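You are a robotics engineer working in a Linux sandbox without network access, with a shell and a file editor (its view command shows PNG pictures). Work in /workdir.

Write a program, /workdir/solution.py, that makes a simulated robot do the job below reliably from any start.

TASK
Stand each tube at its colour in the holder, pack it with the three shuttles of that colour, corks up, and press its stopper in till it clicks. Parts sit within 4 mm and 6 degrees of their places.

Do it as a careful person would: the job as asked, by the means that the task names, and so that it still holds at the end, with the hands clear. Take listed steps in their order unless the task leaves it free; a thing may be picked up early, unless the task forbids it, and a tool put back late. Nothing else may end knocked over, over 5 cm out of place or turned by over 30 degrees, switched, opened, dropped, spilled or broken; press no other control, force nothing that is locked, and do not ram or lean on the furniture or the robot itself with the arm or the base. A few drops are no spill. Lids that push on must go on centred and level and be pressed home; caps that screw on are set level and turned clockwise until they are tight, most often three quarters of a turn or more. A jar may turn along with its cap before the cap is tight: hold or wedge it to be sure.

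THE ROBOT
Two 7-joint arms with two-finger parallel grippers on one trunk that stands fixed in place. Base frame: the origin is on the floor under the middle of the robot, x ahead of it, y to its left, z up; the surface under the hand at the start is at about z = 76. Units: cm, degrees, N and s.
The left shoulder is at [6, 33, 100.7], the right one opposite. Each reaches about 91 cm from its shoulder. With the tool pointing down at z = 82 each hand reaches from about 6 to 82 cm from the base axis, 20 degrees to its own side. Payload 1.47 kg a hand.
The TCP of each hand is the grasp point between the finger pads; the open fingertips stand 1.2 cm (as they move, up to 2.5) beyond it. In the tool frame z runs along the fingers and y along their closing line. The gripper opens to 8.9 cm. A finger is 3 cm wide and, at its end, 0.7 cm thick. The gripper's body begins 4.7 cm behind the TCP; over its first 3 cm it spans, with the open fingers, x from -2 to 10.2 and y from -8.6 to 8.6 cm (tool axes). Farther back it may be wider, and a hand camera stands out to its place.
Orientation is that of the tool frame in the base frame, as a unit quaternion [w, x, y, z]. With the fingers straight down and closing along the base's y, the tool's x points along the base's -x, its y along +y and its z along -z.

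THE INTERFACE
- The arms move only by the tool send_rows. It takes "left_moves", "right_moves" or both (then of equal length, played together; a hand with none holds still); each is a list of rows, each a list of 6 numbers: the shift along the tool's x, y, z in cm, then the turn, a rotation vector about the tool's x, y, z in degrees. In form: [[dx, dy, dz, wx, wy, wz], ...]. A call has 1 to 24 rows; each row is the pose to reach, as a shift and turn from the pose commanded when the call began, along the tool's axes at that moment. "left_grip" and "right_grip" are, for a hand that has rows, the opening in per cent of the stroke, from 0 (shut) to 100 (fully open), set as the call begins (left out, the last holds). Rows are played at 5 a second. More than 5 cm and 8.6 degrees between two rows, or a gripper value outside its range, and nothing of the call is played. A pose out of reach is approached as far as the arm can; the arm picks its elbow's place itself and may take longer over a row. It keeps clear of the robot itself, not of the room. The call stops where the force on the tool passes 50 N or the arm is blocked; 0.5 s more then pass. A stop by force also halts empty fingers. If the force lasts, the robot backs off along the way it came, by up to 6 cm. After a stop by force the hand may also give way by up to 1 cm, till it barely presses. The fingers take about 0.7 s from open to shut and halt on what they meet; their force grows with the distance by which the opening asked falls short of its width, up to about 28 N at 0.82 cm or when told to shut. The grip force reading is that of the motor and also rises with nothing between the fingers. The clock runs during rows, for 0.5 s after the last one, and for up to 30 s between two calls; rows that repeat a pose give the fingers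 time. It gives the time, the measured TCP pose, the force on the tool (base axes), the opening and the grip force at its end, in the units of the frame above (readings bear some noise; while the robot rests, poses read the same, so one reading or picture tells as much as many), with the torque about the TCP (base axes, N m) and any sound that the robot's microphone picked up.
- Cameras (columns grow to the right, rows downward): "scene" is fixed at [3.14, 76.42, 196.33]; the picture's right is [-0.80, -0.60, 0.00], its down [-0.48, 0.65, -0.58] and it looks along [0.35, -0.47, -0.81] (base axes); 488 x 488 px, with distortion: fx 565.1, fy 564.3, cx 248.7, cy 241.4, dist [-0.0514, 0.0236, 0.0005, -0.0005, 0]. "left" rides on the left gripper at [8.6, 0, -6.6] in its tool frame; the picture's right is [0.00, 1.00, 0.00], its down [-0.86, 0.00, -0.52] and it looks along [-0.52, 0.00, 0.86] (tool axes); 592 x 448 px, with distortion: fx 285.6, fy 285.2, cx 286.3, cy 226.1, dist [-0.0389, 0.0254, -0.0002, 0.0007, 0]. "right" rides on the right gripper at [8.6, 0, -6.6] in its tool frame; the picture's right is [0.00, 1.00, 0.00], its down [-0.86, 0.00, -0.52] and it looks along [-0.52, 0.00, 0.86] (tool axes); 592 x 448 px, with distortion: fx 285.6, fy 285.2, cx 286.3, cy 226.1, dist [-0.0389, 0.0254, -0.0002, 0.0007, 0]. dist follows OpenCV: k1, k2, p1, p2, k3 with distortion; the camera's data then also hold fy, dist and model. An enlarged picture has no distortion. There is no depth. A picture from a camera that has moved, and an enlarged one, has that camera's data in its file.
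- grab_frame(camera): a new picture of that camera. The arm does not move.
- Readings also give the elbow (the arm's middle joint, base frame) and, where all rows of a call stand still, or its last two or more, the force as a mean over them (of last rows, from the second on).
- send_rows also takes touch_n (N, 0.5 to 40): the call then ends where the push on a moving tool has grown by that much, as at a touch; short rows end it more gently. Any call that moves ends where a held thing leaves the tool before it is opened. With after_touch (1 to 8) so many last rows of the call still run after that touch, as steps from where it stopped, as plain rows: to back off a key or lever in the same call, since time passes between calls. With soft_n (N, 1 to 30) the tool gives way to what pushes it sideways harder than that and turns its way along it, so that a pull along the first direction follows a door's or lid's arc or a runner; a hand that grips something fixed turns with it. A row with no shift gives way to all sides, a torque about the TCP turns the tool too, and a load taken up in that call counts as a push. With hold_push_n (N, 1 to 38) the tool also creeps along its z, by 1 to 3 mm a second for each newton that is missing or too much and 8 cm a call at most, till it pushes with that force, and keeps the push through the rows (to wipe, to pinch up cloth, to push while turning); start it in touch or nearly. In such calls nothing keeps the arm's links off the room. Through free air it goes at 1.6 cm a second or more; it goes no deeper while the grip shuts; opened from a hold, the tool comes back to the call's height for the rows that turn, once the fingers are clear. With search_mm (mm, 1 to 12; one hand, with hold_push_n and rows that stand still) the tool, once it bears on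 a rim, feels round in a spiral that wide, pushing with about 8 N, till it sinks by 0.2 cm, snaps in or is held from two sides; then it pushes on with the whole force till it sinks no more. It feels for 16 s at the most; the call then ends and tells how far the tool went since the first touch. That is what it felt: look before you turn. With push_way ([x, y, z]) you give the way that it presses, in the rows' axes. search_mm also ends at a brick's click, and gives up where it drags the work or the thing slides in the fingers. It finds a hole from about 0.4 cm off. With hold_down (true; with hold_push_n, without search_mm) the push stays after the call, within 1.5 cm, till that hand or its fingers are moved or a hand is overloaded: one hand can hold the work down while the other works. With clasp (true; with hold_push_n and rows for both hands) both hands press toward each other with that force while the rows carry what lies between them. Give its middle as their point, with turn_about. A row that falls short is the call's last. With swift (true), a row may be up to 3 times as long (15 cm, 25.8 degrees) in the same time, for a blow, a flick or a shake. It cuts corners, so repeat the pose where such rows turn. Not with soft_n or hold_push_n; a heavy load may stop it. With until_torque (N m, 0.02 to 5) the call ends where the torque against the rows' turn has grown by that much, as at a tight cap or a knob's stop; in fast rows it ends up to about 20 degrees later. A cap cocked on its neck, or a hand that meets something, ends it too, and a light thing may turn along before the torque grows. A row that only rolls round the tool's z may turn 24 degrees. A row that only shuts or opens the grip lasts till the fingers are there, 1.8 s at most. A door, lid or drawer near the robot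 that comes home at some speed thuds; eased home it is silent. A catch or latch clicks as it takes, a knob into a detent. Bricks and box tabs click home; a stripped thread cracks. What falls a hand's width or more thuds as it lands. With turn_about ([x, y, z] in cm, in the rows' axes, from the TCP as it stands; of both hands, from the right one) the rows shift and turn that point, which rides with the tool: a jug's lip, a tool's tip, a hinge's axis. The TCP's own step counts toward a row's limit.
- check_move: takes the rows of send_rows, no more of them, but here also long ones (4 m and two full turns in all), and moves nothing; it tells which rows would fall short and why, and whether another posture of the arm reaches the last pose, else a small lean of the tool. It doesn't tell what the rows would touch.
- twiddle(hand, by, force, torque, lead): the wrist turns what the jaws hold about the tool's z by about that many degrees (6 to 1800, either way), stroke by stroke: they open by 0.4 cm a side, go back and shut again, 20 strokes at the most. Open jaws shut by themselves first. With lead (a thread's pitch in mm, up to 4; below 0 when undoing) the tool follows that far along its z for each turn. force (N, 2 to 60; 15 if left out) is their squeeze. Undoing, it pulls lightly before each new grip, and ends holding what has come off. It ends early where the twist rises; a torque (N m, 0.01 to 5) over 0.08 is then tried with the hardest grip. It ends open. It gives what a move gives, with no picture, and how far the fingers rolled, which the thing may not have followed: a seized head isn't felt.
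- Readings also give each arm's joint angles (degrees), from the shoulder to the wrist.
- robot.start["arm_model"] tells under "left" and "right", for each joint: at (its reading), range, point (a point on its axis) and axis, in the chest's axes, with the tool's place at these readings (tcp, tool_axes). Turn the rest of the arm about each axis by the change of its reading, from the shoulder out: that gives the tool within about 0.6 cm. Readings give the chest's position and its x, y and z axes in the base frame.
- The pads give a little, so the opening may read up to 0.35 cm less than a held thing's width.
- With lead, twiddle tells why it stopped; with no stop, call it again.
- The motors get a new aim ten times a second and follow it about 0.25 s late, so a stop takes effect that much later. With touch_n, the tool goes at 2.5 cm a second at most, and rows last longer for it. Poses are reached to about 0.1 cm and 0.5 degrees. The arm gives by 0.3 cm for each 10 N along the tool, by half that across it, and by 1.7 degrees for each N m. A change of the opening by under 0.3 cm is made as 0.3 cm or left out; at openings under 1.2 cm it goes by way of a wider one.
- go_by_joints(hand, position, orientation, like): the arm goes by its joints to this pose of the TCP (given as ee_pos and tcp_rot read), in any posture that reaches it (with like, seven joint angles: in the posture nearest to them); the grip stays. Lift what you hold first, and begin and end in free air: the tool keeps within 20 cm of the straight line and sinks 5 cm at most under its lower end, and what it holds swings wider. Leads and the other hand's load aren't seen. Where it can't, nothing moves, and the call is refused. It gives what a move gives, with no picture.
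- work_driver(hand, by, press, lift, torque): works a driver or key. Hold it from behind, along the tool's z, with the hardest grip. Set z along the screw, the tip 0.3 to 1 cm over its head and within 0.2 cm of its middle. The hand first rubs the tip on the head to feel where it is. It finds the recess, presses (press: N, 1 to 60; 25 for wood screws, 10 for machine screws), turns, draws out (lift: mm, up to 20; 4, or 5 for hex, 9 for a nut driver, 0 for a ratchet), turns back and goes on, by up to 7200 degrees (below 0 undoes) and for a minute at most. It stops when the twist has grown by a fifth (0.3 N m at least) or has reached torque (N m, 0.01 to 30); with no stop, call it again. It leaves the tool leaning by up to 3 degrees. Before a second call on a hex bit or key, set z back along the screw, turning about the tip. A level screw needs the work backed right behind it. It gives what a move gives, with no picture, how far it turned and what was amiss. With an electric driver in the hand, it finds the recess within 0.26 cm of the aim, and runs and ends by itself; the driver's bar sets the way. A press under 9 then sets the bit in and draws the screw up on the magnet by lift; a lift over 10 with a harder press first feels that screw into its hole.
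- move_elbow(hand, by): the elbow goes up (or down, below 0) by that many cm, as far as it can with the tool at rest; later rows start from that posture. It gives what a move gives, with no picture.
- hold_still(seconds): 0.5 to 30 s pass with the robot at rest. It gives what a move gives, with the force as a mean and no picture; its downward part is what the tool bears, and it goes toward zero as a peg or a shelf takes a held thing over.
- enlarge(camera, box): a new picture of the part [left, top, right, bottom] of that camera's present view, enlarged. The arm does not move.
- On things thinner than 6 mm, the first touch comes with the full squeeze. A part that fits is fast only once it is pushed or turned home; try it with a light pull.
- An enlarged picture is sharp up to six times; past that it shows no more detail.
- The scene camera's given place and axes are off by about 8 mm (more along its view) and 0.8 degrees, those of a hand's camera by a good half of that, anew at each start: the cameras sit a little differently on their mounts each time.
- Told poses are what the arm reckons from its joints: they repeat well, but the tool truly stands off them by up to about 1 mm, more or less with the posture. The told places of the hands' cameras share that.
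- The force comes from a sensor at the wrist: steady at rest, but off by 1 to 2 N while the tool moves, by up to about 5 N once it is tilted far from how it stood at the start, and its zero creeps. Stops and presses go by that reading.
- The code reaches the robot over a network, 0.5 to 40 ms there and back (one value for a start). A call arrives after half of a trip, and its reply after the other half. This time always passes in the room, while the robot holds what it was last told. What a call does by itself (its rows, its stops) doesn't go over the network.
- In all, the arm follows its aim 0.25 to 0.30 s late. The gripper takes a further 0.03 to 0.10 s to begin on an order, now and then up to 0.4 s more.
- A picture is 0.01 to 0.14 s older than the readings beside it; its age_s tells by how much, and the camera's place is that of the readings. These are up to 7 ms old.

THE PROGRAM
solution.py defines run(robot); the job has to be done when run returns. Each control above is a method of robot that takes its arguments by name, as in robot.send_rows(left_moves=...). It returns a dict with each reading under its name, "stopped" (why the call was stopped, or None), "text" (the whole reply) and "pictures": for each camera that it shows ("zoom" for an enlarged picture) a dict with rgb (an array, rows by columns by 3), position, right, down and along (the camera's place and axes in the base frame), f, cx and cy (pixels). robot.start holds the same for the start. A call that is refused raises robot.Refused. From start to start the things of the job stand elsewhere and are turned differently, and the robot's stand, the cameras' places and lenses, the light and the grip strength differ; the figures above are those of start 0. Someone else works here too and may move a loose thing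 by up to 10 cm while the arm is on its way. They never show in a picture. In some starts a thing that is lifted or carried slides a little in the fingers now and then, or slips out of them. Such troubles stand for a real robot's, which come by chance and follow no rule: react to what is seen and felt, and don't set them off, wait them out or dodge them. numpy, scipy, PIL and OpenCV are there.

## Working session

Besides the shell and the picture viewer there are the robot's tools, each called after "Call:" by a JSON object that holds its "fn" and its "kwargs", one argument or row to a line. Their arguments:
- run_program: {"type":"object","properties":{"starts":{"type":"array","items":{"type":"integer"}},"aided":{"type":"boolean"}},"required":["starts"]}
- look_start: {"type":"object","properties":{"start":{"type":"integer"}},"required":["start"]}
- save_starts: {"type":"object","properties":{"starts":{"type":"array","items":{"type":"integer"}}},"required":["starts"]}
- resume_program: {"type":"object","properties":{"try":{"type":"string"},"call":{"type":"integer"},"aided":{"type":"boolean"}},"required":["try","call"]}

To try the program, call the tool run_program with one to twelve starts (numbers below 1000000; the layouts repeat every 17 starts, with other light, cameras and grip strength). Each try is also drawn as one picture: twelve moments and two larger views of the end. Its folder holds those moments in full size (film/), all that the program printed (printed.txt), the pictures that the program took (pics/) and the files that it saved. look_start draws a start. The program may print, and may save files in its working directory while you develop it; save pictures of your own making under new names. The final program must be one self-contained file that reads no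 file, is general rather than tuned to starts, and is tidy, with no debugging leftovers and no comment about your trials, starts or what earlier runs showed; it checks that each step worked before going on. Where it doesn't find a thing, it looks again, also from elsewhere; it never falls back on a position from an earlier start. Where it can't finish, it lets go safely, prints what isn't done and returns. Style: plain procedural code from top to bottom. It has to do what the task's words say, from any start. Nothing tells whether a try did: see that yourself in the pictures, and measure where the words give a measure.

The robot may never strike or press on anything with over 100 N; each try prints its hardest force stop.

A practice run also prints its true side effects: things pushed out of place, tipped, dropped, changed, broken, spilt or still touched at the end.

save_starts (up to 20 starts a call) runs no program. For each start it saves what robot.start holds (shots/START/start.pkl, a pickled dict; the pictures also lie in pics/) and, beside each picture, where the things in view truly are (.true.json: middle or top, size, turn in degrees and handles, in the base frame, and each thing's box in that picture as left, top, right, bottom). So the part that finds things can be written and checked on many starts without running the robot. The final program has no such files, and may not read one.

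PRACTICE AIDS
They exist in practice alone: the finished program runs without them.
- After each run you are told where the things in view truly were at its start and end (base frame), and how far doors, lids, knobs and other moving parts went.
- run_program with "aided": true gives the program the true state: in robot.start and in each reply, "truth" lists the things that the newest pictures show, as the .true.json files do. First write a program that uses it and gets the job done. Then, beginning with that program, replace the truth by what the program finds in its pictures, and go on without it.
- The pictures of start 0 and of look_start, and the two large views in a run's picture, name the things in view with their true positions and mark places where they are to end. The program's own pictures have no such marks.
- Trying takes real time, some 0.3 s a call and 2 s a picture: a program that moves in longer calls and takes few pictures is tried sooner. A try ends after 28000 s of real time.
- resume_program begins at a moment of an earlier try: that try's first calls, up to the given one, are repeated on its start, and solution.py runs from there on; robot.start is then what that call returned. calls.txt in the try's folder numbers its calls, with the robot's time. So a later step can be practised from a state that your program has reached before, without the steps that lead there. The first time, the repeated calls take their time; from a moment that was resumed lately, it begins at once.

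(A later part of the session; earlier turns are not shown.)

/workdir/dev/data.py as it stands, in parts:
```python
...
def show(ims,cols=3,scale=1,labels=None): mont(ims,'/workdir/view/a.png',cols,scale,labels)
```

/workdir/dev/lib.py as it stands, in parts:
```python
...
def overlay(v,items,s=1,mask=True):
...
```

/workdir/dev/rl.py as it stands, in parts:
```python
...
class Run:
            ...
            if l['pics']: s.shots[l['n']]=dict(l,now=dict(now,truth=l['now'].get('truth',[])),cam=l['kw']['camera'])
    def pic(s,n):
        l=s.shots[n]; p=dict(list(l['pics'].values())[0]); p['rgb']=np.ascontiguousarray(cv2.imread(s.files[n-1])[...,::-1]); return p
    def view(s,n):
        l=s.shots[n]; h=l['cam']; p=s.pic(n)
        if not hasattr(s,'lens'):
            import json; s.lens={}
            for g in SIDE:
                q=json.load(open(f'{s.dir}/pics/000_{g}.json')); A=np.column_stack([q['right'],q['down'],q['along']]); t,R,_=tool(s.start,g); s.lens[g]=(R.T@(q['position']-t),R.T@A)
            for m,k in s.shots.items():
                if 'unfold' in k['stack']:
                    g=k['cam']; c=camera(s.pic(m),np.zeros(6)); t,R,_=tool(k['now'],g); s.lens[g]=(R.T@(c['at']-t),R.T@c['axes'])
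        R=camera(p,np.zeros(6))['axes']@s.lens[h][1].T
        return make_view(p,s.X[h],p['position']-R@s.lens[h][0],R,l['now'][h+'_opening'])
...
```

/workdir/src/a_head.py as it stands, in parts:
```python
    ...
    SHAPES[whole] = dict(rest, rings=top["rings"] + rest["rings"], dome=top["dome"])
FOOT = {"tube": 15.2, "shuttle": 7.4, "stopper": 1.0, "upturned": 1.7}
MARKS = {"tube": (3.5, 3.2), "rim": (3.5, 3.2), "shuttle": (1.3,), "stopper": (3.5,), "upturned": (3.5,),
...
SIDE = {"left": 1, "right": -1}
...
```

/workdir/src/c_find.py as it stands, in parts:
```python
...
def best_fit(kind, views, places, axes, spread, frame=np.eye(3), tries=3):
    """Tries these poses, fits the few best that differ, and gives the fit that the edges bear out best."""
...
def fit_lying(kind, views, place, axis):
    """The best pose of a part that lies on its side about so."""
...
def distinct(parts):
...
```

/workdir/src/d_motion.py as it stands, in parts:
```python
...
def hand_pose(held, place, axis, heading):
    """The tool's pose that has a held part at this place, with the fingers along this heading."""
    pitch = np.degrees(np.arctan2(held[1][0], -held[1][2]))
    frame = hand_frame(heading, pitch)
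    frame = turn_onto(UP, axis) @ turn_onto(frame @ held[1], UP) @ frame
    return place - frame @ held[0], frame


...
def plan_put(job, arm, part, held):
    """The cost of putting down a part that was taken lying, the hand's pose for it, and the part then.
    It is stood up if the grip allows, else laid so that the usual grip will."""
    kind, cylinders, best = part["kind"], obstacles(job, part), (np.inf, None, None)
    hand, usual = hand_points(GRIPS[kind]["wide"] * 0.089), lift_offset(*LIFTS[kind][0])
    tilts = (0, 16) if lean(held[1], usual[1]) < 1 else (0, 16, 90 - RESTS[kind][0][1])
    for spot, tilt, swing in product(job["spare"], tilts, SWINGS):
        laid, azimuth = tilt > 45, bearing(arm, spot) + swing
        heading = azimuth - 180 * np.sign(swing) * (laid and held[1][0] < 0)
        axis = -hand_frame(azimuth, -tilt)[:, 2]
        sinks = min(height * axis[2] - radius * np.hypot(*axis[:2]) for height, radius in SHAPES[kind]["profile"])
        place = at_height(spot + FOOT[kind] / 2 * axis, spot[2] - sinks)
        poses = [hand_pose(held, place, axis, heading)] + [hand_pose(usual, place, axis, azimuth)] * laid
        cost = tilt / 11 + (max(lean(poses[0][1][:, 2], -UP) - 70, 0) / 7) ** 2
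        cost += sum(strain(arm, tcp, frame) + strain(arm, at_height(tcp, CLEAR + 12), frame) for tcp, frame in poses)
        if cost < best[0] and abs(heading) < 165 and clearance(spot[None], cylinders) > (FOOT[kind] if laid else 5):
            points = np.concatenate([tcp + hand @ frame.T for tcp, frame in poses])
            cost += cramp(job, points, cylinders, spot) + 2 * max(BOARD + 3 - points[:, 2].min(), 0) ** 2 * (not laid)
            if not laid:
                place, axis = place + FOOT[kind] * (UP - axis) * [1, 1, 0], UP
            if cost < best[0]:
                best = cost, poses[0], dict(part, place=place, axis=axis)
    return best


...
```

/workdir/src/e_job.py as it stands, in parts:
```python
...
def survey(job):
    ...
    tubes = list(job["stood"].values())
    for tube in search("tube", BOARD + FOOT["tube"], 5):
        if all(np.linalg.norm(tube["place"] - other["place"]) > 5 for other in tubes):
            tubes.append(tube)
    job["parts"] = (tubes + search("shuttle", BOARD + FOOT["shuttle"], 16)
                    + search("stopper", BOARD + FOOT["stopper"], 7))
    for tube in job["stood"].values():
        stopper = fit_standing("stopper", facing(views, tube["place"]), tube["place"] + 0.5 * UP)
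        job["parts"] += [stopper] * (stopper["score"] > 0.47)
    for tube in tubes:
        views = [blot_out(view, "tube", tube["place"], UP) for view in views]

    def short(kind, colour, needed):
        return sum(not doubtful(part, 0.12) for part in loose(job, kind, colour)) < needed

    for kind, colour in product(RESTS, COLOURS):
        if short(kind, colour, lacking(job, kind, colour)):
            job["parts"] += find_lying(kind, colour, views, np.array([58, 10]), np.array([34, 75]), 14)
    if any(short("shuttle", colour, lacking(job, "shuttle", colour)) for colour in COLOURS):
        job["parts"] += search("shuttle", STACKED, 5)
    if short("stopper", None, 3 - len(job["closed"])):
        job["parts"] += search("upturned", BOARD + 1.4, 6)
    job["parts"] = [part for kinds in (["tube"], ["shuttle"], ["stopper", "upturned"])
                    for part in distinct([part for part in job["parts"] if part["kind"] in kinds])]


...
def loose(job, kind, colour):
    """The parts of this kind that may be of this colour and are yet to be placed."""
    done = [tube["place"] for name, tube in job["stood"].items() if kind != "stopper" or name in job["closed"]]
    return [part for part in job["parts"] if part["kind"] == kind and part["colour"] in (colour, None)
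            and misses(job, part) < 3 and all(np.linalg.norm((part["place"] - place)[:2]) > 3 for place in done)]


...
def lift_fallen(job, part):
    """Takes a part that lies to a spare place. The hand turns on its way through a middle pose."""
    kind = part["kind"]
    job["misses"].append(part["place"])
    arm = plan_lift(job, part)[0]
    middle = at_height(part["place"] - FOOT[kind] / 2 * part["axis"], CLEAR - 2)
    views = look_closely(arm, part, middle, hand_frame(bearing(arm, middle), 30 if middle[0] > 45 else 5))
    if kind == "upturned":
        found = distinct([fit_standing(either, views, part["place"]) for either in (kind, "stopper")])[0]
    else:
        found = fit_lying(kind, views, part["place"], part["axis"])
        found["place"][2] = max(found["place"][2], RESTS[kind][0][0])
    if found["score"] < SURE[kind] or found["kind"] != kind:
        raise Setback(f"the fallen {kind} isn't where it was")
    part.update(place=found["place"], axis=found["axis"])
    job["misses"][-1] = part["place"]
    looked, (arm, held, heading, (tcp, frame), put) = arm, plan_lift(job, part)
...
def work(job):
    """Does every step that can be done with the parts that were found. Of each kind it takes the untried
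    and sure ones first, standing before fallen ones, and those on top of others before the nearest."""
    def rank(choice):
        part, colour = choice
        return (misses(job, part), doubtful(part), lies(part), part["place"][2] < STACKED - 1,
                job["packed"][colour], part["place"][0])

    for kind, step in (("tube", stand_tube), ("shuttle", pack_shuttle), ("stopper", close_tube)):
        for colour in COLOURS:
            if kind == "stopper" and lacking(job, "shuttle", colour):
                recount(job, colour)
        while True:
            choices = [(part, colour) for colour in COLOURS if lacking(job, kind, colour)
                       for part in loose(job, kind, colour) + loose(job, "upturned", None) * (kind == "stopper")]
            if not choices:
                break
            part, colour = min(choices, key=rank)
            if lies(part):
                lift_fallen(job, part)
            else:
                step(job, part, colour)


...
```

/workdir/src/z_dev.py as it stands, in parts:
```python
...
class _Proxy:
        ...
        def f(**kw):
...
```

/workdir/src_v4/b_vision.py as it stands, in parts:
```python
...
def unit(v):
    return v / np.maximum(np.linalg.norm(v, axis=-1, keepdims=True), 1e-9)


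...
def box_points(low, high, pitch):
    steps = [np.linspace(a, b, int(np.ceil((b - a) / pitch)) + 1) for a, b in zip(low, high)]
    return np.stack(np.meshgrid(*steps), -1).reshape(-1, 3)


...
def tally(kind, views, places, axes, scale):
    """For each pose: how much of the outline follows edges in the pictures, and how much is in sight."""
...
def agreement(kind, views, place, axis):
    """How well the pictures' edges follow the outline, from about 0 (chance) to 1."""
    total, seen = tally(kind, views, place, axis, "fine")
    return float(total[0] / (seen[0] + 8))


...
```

```bash
cd /workdir; grep -n '\] \* (\|\] \* laid\|) \* (kind' src/[a-e]*.py; python3 - <<'E'
def sub(p,pairs):
    s=open(p).read()
    for a,b in pairs:
        assert s.count(a)==1,(p,a,s.count(a))
        s=s.replace(a,b)
    open(p,'w').write(s)
sub('src/e_job.py',[
('''        job["parts"] += [stopper] * (stopper["score"] > 0.47)
''','''        if stopper["score"] > 0.47:
            job["parts"].append(stopper)
'''),
('''                       for part in loose(job, kind, colour) + loose(job, "upturned", None) * (kind == "stopper")]''',
'''                       for part in loose(job, kind, colour)]'''),
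('''    return [part for part in job["parts"] if part["kind"] == kind and part["colour"] in (colour, None)''',
'''    return [part for part in job["parts"] if part["kind"] in FORMS[kind] and part["colour"] in (colour, None)'''),
('''    job["parts"] = [part for kinds in (["tube"], ["shuttle"], ["stopper", "upturned"])
                    for part in distinct([part for part in job["parts"] if part["kind"] in kinds])]''',
'''    job["parts"] = [part for forms in FORMS.values()
                    for part in distinct([part for part in job["parts"] if part["kind"] in forms])]'''),
('''for either in (kind, "stopper")])''','''for either in FORMS["stopper"]])'''),
])
sub('src/a_head.py',[('''FOOT = {''','''FORMS = {"tube": ("tube",), "shuttle": ("shuttle",), "stopper": ("stopper", "upturned")}
FOOT = {''')])
sub('src/d_motion.py',[('''        poses = [hand_pose(held, place, axis, heading)] + [hand_pose(usual, place, axis, azimuth)] * laid
''','''        poses = [hand_pose(held, place, axis, heading)] + ([hand_pose(usual, place, axis, azimuth)] if laid else [])
''')])
E
cd dev; python3 state.py 020_start166 019_start160 020_start167 020_start162 020_start163 | tail -1
```

```text
src/b_vision.py:121:        return view["at"][:2] + rays[:, :2] * (TABLE - view["at"][2]) / rays[:, 2:]
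src/b_vision.py:276:            field = field[..., :2] * (free / (field[..., 2] + 1))[..., None]
src/d_motion.py:296:        poses = [hand_pose(held, place, axis, heading)] + [hand_pose(usual, place, axis, azimuth)] * laid
src/d_motion.py:303:                place, axis = place + FOOT[kind] * (UP - axis) * [1, 1, 0], UP
src/e_job.py:36:        job["parts"] += [stopper] * (stopper["score"] > 0.47)
src/e_job.py:69:    ends = part["place"], part["place"] - FOOT[part["kind"]] * part["axis"] * (1 if lies(part) else 0.5)
src/e_job.py:320:                       for part in loose(job, kind, colour) + loose(job, "upturned", None) * (kind == "stopper")]
020_start163 898 1354.9 s send_rows {'red': 3, 'green': 2, 'blue': 2} ['red', 'green', 'blue'] set()
```

Call:
{"fn": "resume_program", "kwargs": {
  "try": "019_start160",
  "call": 1155,
  "aided": true
}}

```text
start 160: the program ran to its end; ended at 1910 s after 126 calls; force stops 0; side effects: none; picture: runs/023_start160/film.png
truly, at the start (base frame, cm): tube holder middle [57.8, -5.7, 77.8], turned -44.0 degrees; short green tube middle [63.2, 16.8, 84.4], turned -92.0 degrees; green-band shuttle middle [55.2, -26.7, 81.1], turned 90.0 degrees; green-band shuttle middle [63.0, -42.3, 81.1], turned 90.0 degrees; green-band shuttle middle [70.8, -34.5, 81.1], turned 90.0 degrees; short blue tube middle [64.0, 35.7, 84.4], turned -92.0 degrees; blue-band shuttle middle [55.2, -34.5, 81.1], turned 90.0 degrees; blue-band shuttle middle [63.0, -26.7, 81.1], turned 90.0 degrees; blue-band shuttle middle [72.7, -43.0, 81.1], turned 24.0 degrees; short red tube middle [63.6, 26.2, 84.4], turned -92.0 degrees; red-band shuttle middle [55.2, -42.3, 81.1], turned 90.0 degrees; red-band shuttle middle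 [63.0, -34.5, 81.1], turned 90.0 degrees; red-band shuttle middle [74.0, -26.1, 81.1], turned -100.0 degrees; white tube stopper middle [55.3, 36.1, 78.0], turned 88.0 degrees; white tube stopper middle [51.7, 24.5, 78.0], turned -1.0 degrees; white tube stopper middle [52.1, 14.9, 78.0], turned 163.0 degrees
truly, at the end (base frame, cm): tube holder middle [57.8, -5.7, 77.8], turned -44.0 degrees; short green tube middle [50.9, 0.9, 84.8], turned -110.0 degrees; short blue tube middle [57.9, -5.7, 84.8], turned -132.0 degrees; blue-band shuttle middle [57.9, -5.8, 84.4], turned 141.0 degrees; blue-band shuttle middle [57.9, -5.8, 86.9], turned 62.0 degrees; short red tube middle [64.6, -12.4, 84.8], turned 108.0 degrees; white tube stopper middle [50.9, 0.9, 92.9], turned 9.0 degrees; white tube stopper middle [49.6, -7.7, 77.9], turned -59.0 degrees; white tube stopper middle [64.6, -12.4, 92.9], turned 111.0 degrees; shuttle board middle [63.0, -34.5, 76.4], turned -90.0 degrees; tube board middle [59.3, 26.4, 76.4], turned -92.0 degrees
14
['no hand can take the fallen ', 'no hand can take the fallen ', 'no hand can take the fallen ']
```

```bash
cd /workdir; cat > dev/last.sh <<'E'
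cd /workdir; for d in $(ls -t runs | head -${1:-1}); do echo $d; grep -v "^ *<tube\|setback:\|clear_hands\|pick_up\|calibrate\|plan_grip\|fit_held\|line_up\|lower_in\|>> survey" runs/$d/out.txt | cut -c1-${3:-190} | head -${2:-50}; done
E
bash dev/last.sh
```

```text
023_start160
[46 t1737 p12] world 38.9s {'green': array([50.97,  0.9 , 79.6 ]), 'blue': array([57.8, -5.7, 79.6]), 'red': array([ 64.63, -12.3 ,  79.6 ])} 
      <upturned None [49.46 -7.93 78.19] lean 35.3 s0.71> 
      <stopper None [50.91  0.8  92.74] lean 2.4 s0.67> 
      <stopper None [ 64.59 -12.45  92.63] lean 0.0 s0.59>
[46 t1737 p12] >> lift_fallen <upturned None [49.46 -7.93 78.19] lean 35.3 s0.71>
[46 t1737 p12] SETBACK no hand can take the fallen upturned
[82 t1803 p22] world 33.2s {'green': array([50.97,  0.9 , 79.6 ]), 'blue': array([57.8, -5.7, 79.6]), 'red': array([ 64.63, -12.3 ,  79.6 ])} 
      <stopper None [50.91  0.77 92.69] lean 0.0 s0.68> 
      <stopper None [ 64.57 -12.47  92.7 ] lean 1.7 s0.60> 
      <upturned None [49.64 -8.16 78.24] lean 37.2 s0.59>
[82 t1803 p22] >> lift_fallen <upturned None [49.64 -8.16 78.24] lean 37.2 s0.59>
[82 t1803 p22] SETBACK no hand can take the fallen upturned
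[122 t1875 p32] world 34.8s {'green': array([50.97,  0.9 , 79.6 ]), 'blue': array([57.8, -5.7, 79.6]), 'red': array([ 64.63, -12.3 ,  79.6 ])} 
      <stopper None [50.89  0.81 92.72] lean 0.0 s0.70> 
      <upturned None [49.5  -7.98 78.23] lean 34.6 s0.67> 
      <stopper None [ 64.58 -12.47  92.67] lean 0.0 s0.62>
[122 t1875 p32] >> lift_fallen <upturned None [49.5  -7.98 78.23] lean 34.6 s0.67>
[122 t1875 p32] SETBACK no hand can take the fallen upturned
```

Call:
{"fn": "resume_program", "kwargs": {
  "try": "020_start166",
  "call": 779,
  "aided": true
}}

```text
start 166: the program ran to its end; ended at 1521 s after 191 calls; force stops 0; side effects: none; picture: runs/024_start166/film.png
truly, at the start (base frame, cm): tube holder middle [58.4, 12.9, 77.8], turned -153.0 degrees; short green tube middle [64.7, 38.5, 84.4], turned -86.0 degrees; green-band shuttle middle [55.7, -7.7, 81.1], turned 91.0 degrees; green-band shuttle middle [63.9, -23.1, 81.1], turned 91.0 degrees; green-band shuttle middle [71.5, -15.1, 81.1], turned 91.0 degrees; short blue tube middle [63.6, 57.4, 84.4], turned -86.0 degrees; blue-band shuttle middle [53.4, -16.1, 81.1], turned 12.0 degrees; blue-band shuttle middle [63.5, -7.5, 81.1], turned 91.0 degrees; blue-band shuttle middle [73.2, -23.8, 81.1], turned -171.0 degrees; short red tube middle [64.2, 48.0, 84.4], turned -86.0 degrees; red-band shuttle middle [55.1, -27.0, 81.1], turned -164.0 degrees; red-band shuttle middle [63.7, -15.3, 81.1], turned 91.0 degrees; red-band shuttle middle [71.3, -7.3, 81.1], turned 91.0 degrees; white tube stopper middle [54.9, 56.9, 78.0], turned 94.0 degrees; white tube stopper middle [50.7, 47.0, 77.9], turned -60.0 degrees; white tube stopper middle [55.0, 35.3, 78.0],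 turned -81.0 degrees
truly, at the end (base frame, cm): tube holder middle [58.4, 12.9, 77.8], turned -153.0 degrees; short green tube middle [70.3, 27.2, 79.4], turned -104.0 degrees; green-band shuttle middle [55.7, -7.1, 81.1], turned 111.0 degrees; green-band shuttle middle [63.9, -23.1, 81.1], turned 91.0 degrees; green-band shuttle middle [71.5, -15.1, 81.1], turned 91.0 degrees; short blue tube middle [58.4, 12.8, 84.8], turned -131.0 degrees; blue-band shuttle middle [58.4, 12.8, 81.9], turned 56.0 degrees; blue-band shuttle middle [58.4, 12.8, 84.4], turned 87.0 degrees; blue-band shuttle middle [55.8, -7.0, 83.6], turned -75.0 degrees; short red tube middle [50.1, 8.5, 84.8], turned -153.0 degrees; red-band shuttle middle [50.1, 8.5, 81.9], turned -101.0 degrees; red-band shuttle middle [50.1, 8.6, 84.4], turned 82.0 degrees; red-band shuttle middle [50.1, 8.6, 86.9], turned 121.0 degrees; white tube stopper middle [54.9, 56.9, 78.0], turned 94.0 degrees; white tube stopper middle [50.7, 47.0, 77.9], turned -60.0 degrees; white tube stopper middle [47.1, 32.1, 77.2], turned 95.0 degrees
7
["the tube isn't between the f", "the tube isn't between the f", "the tube isn't between the f"]
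```

```bash
cd /workdir; bash dev/last.sh 1 90 150
```

```text
024_start166
[46 t1246 p12] world 95.1s {'green': array([66.91, 17.19, 79.59]), 'blue': array([58.4, 12.9, 79.6]), 'red': array([49.94,  8.59, 79.6 ])} 
      <shuttle green [ 63.88 -23.19  84.2 ] lean 0.0 s0.50> 
      <shuttle green [ 71.5  -15.21  84.19] lean 0.0 s0.49> 
      <shuttle blue [55.79 -7.05 86.66] lean 0.0 s0.44> 
      <shuttle None [ 34.57 -33.52  83.5 ] lean 23.8 s0.43> 
      <stopper None [54.99 56.96 77.65] lean 6.0 s0.73> 
      <stopper None [50.87 47.01 77.63] lean 8.8 s0.70> 
      <upturned None [47.07 31.99 77.68] lean 0.0 s0.64>
[46 t1246 p12] >> lift_fallen <tube green [77.69 25.25 79.43] lean 90.2 s0.65>
[46 t1246 p12] plan_lift -> [left, [11.3  0.   4.6] p110.0 r0.0, -38.25, [[ 51.74 -16.51  80.78], M], <tube green [ 51.37 -16.61  92.38] lean 0.0 s0.6
[54 t1285 p14] plan_lift -> [left, [7.  0.  0.3] p88.0 r0.0, -39.41, [[ 53.06 -16.19  85.81], M], <tube green [ 51.37 -16.61  92.38] lean 0.0 s0.65>]
[62 t1300 p15] SETBACK the tube isn't between the fingers
[109 t1351 p25] world 91.5s {'green': array([66.94, 17.18, 79.6 ]), 'blue': array([58.4, 12.9, 79.6]), 'red': array([49.94,  8.59, 79.6 ])} 
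      <shuttle green [ 63.89 -23.18  84.22] lean 0.0 s0.50> 
      <shuttle green [ 71.53 -15.23  84.18] lean 0.0 s0.49> 
      <shuttle blue [55.78 -7.06 86.68] lean 0.0 s0.47> 
      <stopper None [54.98 56.93 77.64] lean 6.1 s0.74> 
      <stopper None [50.82 47.02 77.64] lean 7.5 s0.67> 
      <upturned None [47.15 32.05 77.7 ] lean 0.0 s0.66>
[109 t1351 p25] >> lift_fallen <tube green [77.68 25.29 79.44] lean 90.3 s0.66>
[109 t1351 p25] plan_lift -> [left, [11.3  0.   4.6] p110.0 r0.0, -37.97, [[ 51.74 -16.51  80.78], M], <tube green [ 51.37 -16.61  92.38] lean 0.0 s0.
[117 t1391 p27] plan_lift -> [left, [7.  0.  0.3] p88.0 r0.0, -39.11, [[ 53.06 -16.19  85.81], M], <tube green [ 51.37 -16.61  92.38] lean 0.0 s0.66>]
[125 t1406 p28] SETBACK the tube isn't between the fingers
[170 t1455 p38] world 88.5s {'green': array([66.92, 17.18, 79.59]), 'blue': array([58.4, 12.9, 79.6]), 'red': array([49.94,  8.59, 79.6 ])} 
      <shuttle blue [55.76 -7.04 86.65] lean 0.0 s0.53> 
      <shuttle green [ 63.9 -23.2  84.2] lean 0.0 s0.49> 
      <shuttle green [ 71.49 -15.2   84.22] lean 0.0 s0.48> 
      <stopper None [55.   56.95 77.64] lean 5.3 s0.72> 
      <stopper None [50.9  46.98 77.63] lean 9.1 s0.70> 
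      <upturned None [47.06 31.95 77.67] lean 0.0 s0.65> 
      <stopper None [50.06  8.42 92.27] lean 3.2 s0.49>
[170 t1455 p38] >> lift_fallen <tube green [77.77 25.19 79.52] lean 88.9 s0.65>
[170 t1455 p38] plan_lift -> [left, [11.3  0.   4.6] p110.0 r0.0, -26.66, [[ 51.74 -16.51  80.78], M], <tube green [ 51.37 -16.61  92.38] lean 0.0 s0.
[177 t1493 p40] plan_lift -> [left, [7.  0.  0.3] p88.0 r0.0, -39.43, [[ 53.06 -16.19  85.81], M], <tube green [ 51.37 -16.61  92.38] lean 0.0 s0.65>]
[184 t1507 p41] SETBACK the tube isn't between the fingers
```

```bash
cd /workdir/dev; cat > t41.py <<'E'
from rl import *
r=Run('024_start166'); r.files=r.files[-len(r.shots):]
ims=[]
for n in (15,28):
    v=r.view(n); P=r.shots[n-1]; p=np.array([77.7,25.25,79.45]); f=fit_lying('tube',[r.view(n-2),r.view(n-1)],p,unit(np.array([np.cos(-0.26),np.sin(-0.26),0]))); print(f)
    places=f['place']+box_points((-0.4,-0.4,0),(0.4,0.4,0),0.1); s=best_fit('tube',[v],places,f['axis'],(0.2,0.2,0.1,1,1,1)); print(s,agreement('tube',[v],*s),tally('tube',[v],*s,'fine'))
    ims.append(overlay(v,[('tube',f['place'],f['axis'])]))
show(ims,2,1,['a','b'])
E
python3 t41.py
```

```text
Traceback (most recent call last):
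  File "/workdir/dev/t41.py", line 5, in <module>
    v=r.view(n); P=r.shots[n-1]; p=np.array([77.7,25.25,79.45]); f=fit_lying('tube',[r.view(n-2),r.view(n-1)],p,unit(np.array([np.cos(-0.26),np.sin(-0.26),0]))); print(f)
  File "/workdir/dev/rl.py", line 19, in view
    q=json.load(open(f'{s.dir}/pics/000_{g}.json')); A=np.column_stack([q['right'],q['down'],q['along']]); t,R,_=tool(s.start,g); s.lens[g]=(R.T@(q['position']-t),R.T@A)
                ~~~~^^^^^^^^^^^^^^^^^^^^^^^^^^^^^^
FileNotFoundError: [Errno 2] No such file or directory: '/workdir/runs/024_start166/pics/000_left.json'
```

View /workdir/view/a.png

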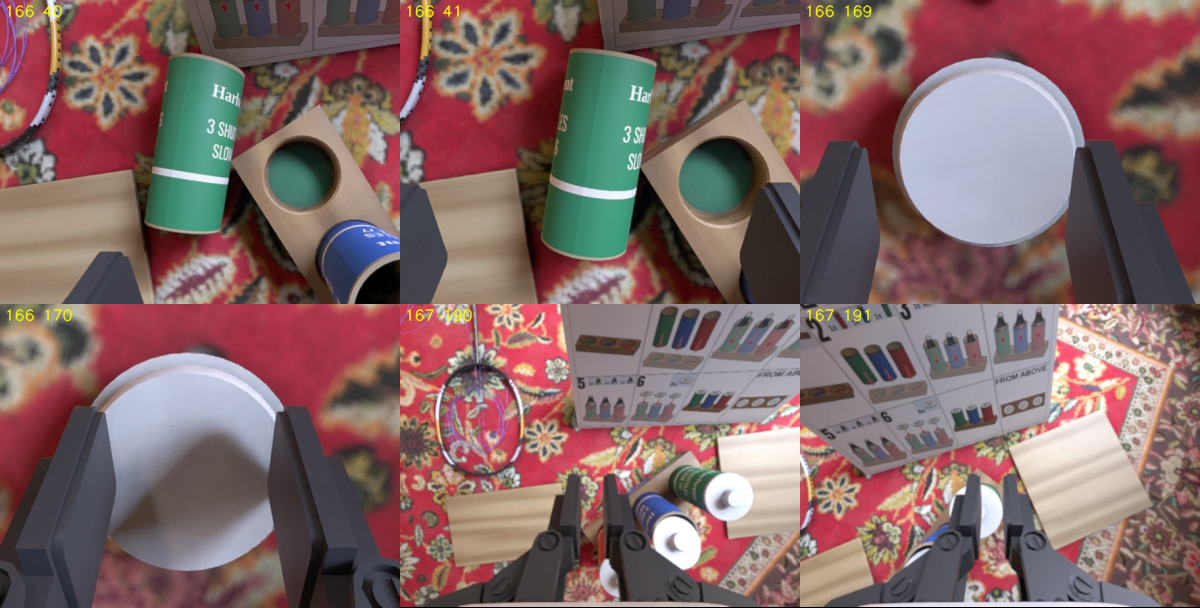

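```bash
cd /workdir/dev; python3 - <<'E'
s=open('rl.py').read()
s=s.replace("            for g in SIDE:\n","            for g in SIDE if os.path.exists(f'{s.dir}/pics/000_left.json') else []:\n")
s=s.replace("    def pic(s,n):","        s.files=s.files[len(s.files)-len(s.shots):]\n    def pic(s,n):")
open('rl.py','w').write(s)
E
python3 t41.py
```

```text
{'kind': 'tube', 'place': array([77.74, 25.1 , 80.78]), 'axis': array([ 0.95, -0.26,  0.18]), 'colour': 'green', 'score': 0.5580979160222579}
(array([78.11, 24.94, 80.79]), array([ 0.95, -0.26,  0.19])) 0.05146667537279136 (array([4.15]), array([72.63]))
{'kind': 'tube', 'place': array([77.77, 25.12, 80.6 ]), 'axis': array([ 0.95, -0.26,  0.18]), 'colour': 'green', 'score': 0.5164371138637593}
(array([77.35, 25.42, 80.61]), array([ 0.95, -0.26,  0.18])) 0.0737994502124333 (array([6.]), array([73.29]))
```

View /workdir/view/a.png

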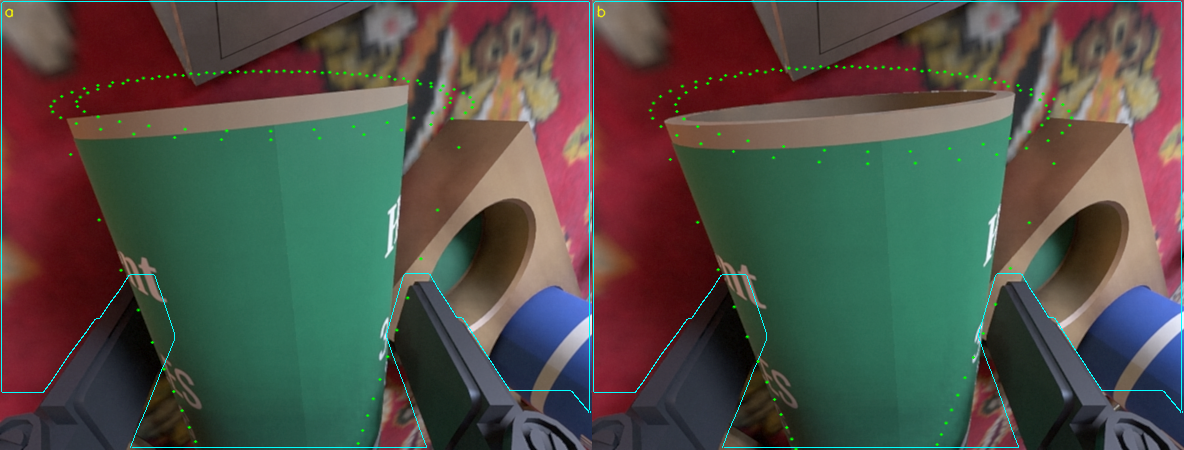

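```bash
cd /workdir; ls; ls src dev; wc -l src/*.py; cat dev/build.sh
```

```text
__pycache__
dev
pics
runs
shots
solution.py
src
src_v1
src_v2
src_v3
src_v4
start0
view
dev:
base0.py
base1.py
build.sh
cal0.py
data.py
ex1.py
ex2.py
ex3.py
ex4.py
ex5.py
geo.py
iksim.py
kin.py
last.sh
lib.py
ly.py
lying.pkl
m0.pkl
m1.pkl
m10.pkl
m11.pkl
m13.pkl
m15.pkl
m2.pkl
m4.pkl
m5.pkl
m6.pkl
m7.pkl
m9.pkl
mock.py
mock2.py
mock3.py
mont.py
o.sh
rl.py
slips.py
state.py
sumr.py
t1.py
t10.py
t11.py
t12.py
t13.py
t14.py
t15.py
t16.py
t17.py
t18.py
t19.py
t2.py
t20.py
t21.py
t22.py
t23.py
t24.py
t25.py
t26.py
t27.py
t28.py
t29.py
t3.py
t30.py
t31.py
t32.py
t33.py
t34.py
t35.py
t36.py
t37.py
t37b.py
t38.py
t39.py
t4.py
t40.py
t41.py
t5.py
t6.py
t7.py
t8.py
t9.py
x27.pkl
x3.pkl
x_drop.py
x_slip.py
x_state.py

src:
a_head.py
b_vision.py
c_find.py
d_motion.py
e_job.py
z_dev.py
   87 src/a_head.py
  289 src/b_vision.py
  234 src/c_find.py
  348 src/d_motion.py
  355 src/e_job.py
   54 src/z_dev.py
 1367 total
#!/bin/bash
cd /workdir/src
if [ "$1" = final ]; then cat [a-y]_*.py > ../solution.py; else cat [a-z]_*.py ${1:+../dev/x_$1.py} > ../solution.py; fi
python3 -m py_compile ../solution.py && wc -l ../solution.py
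```

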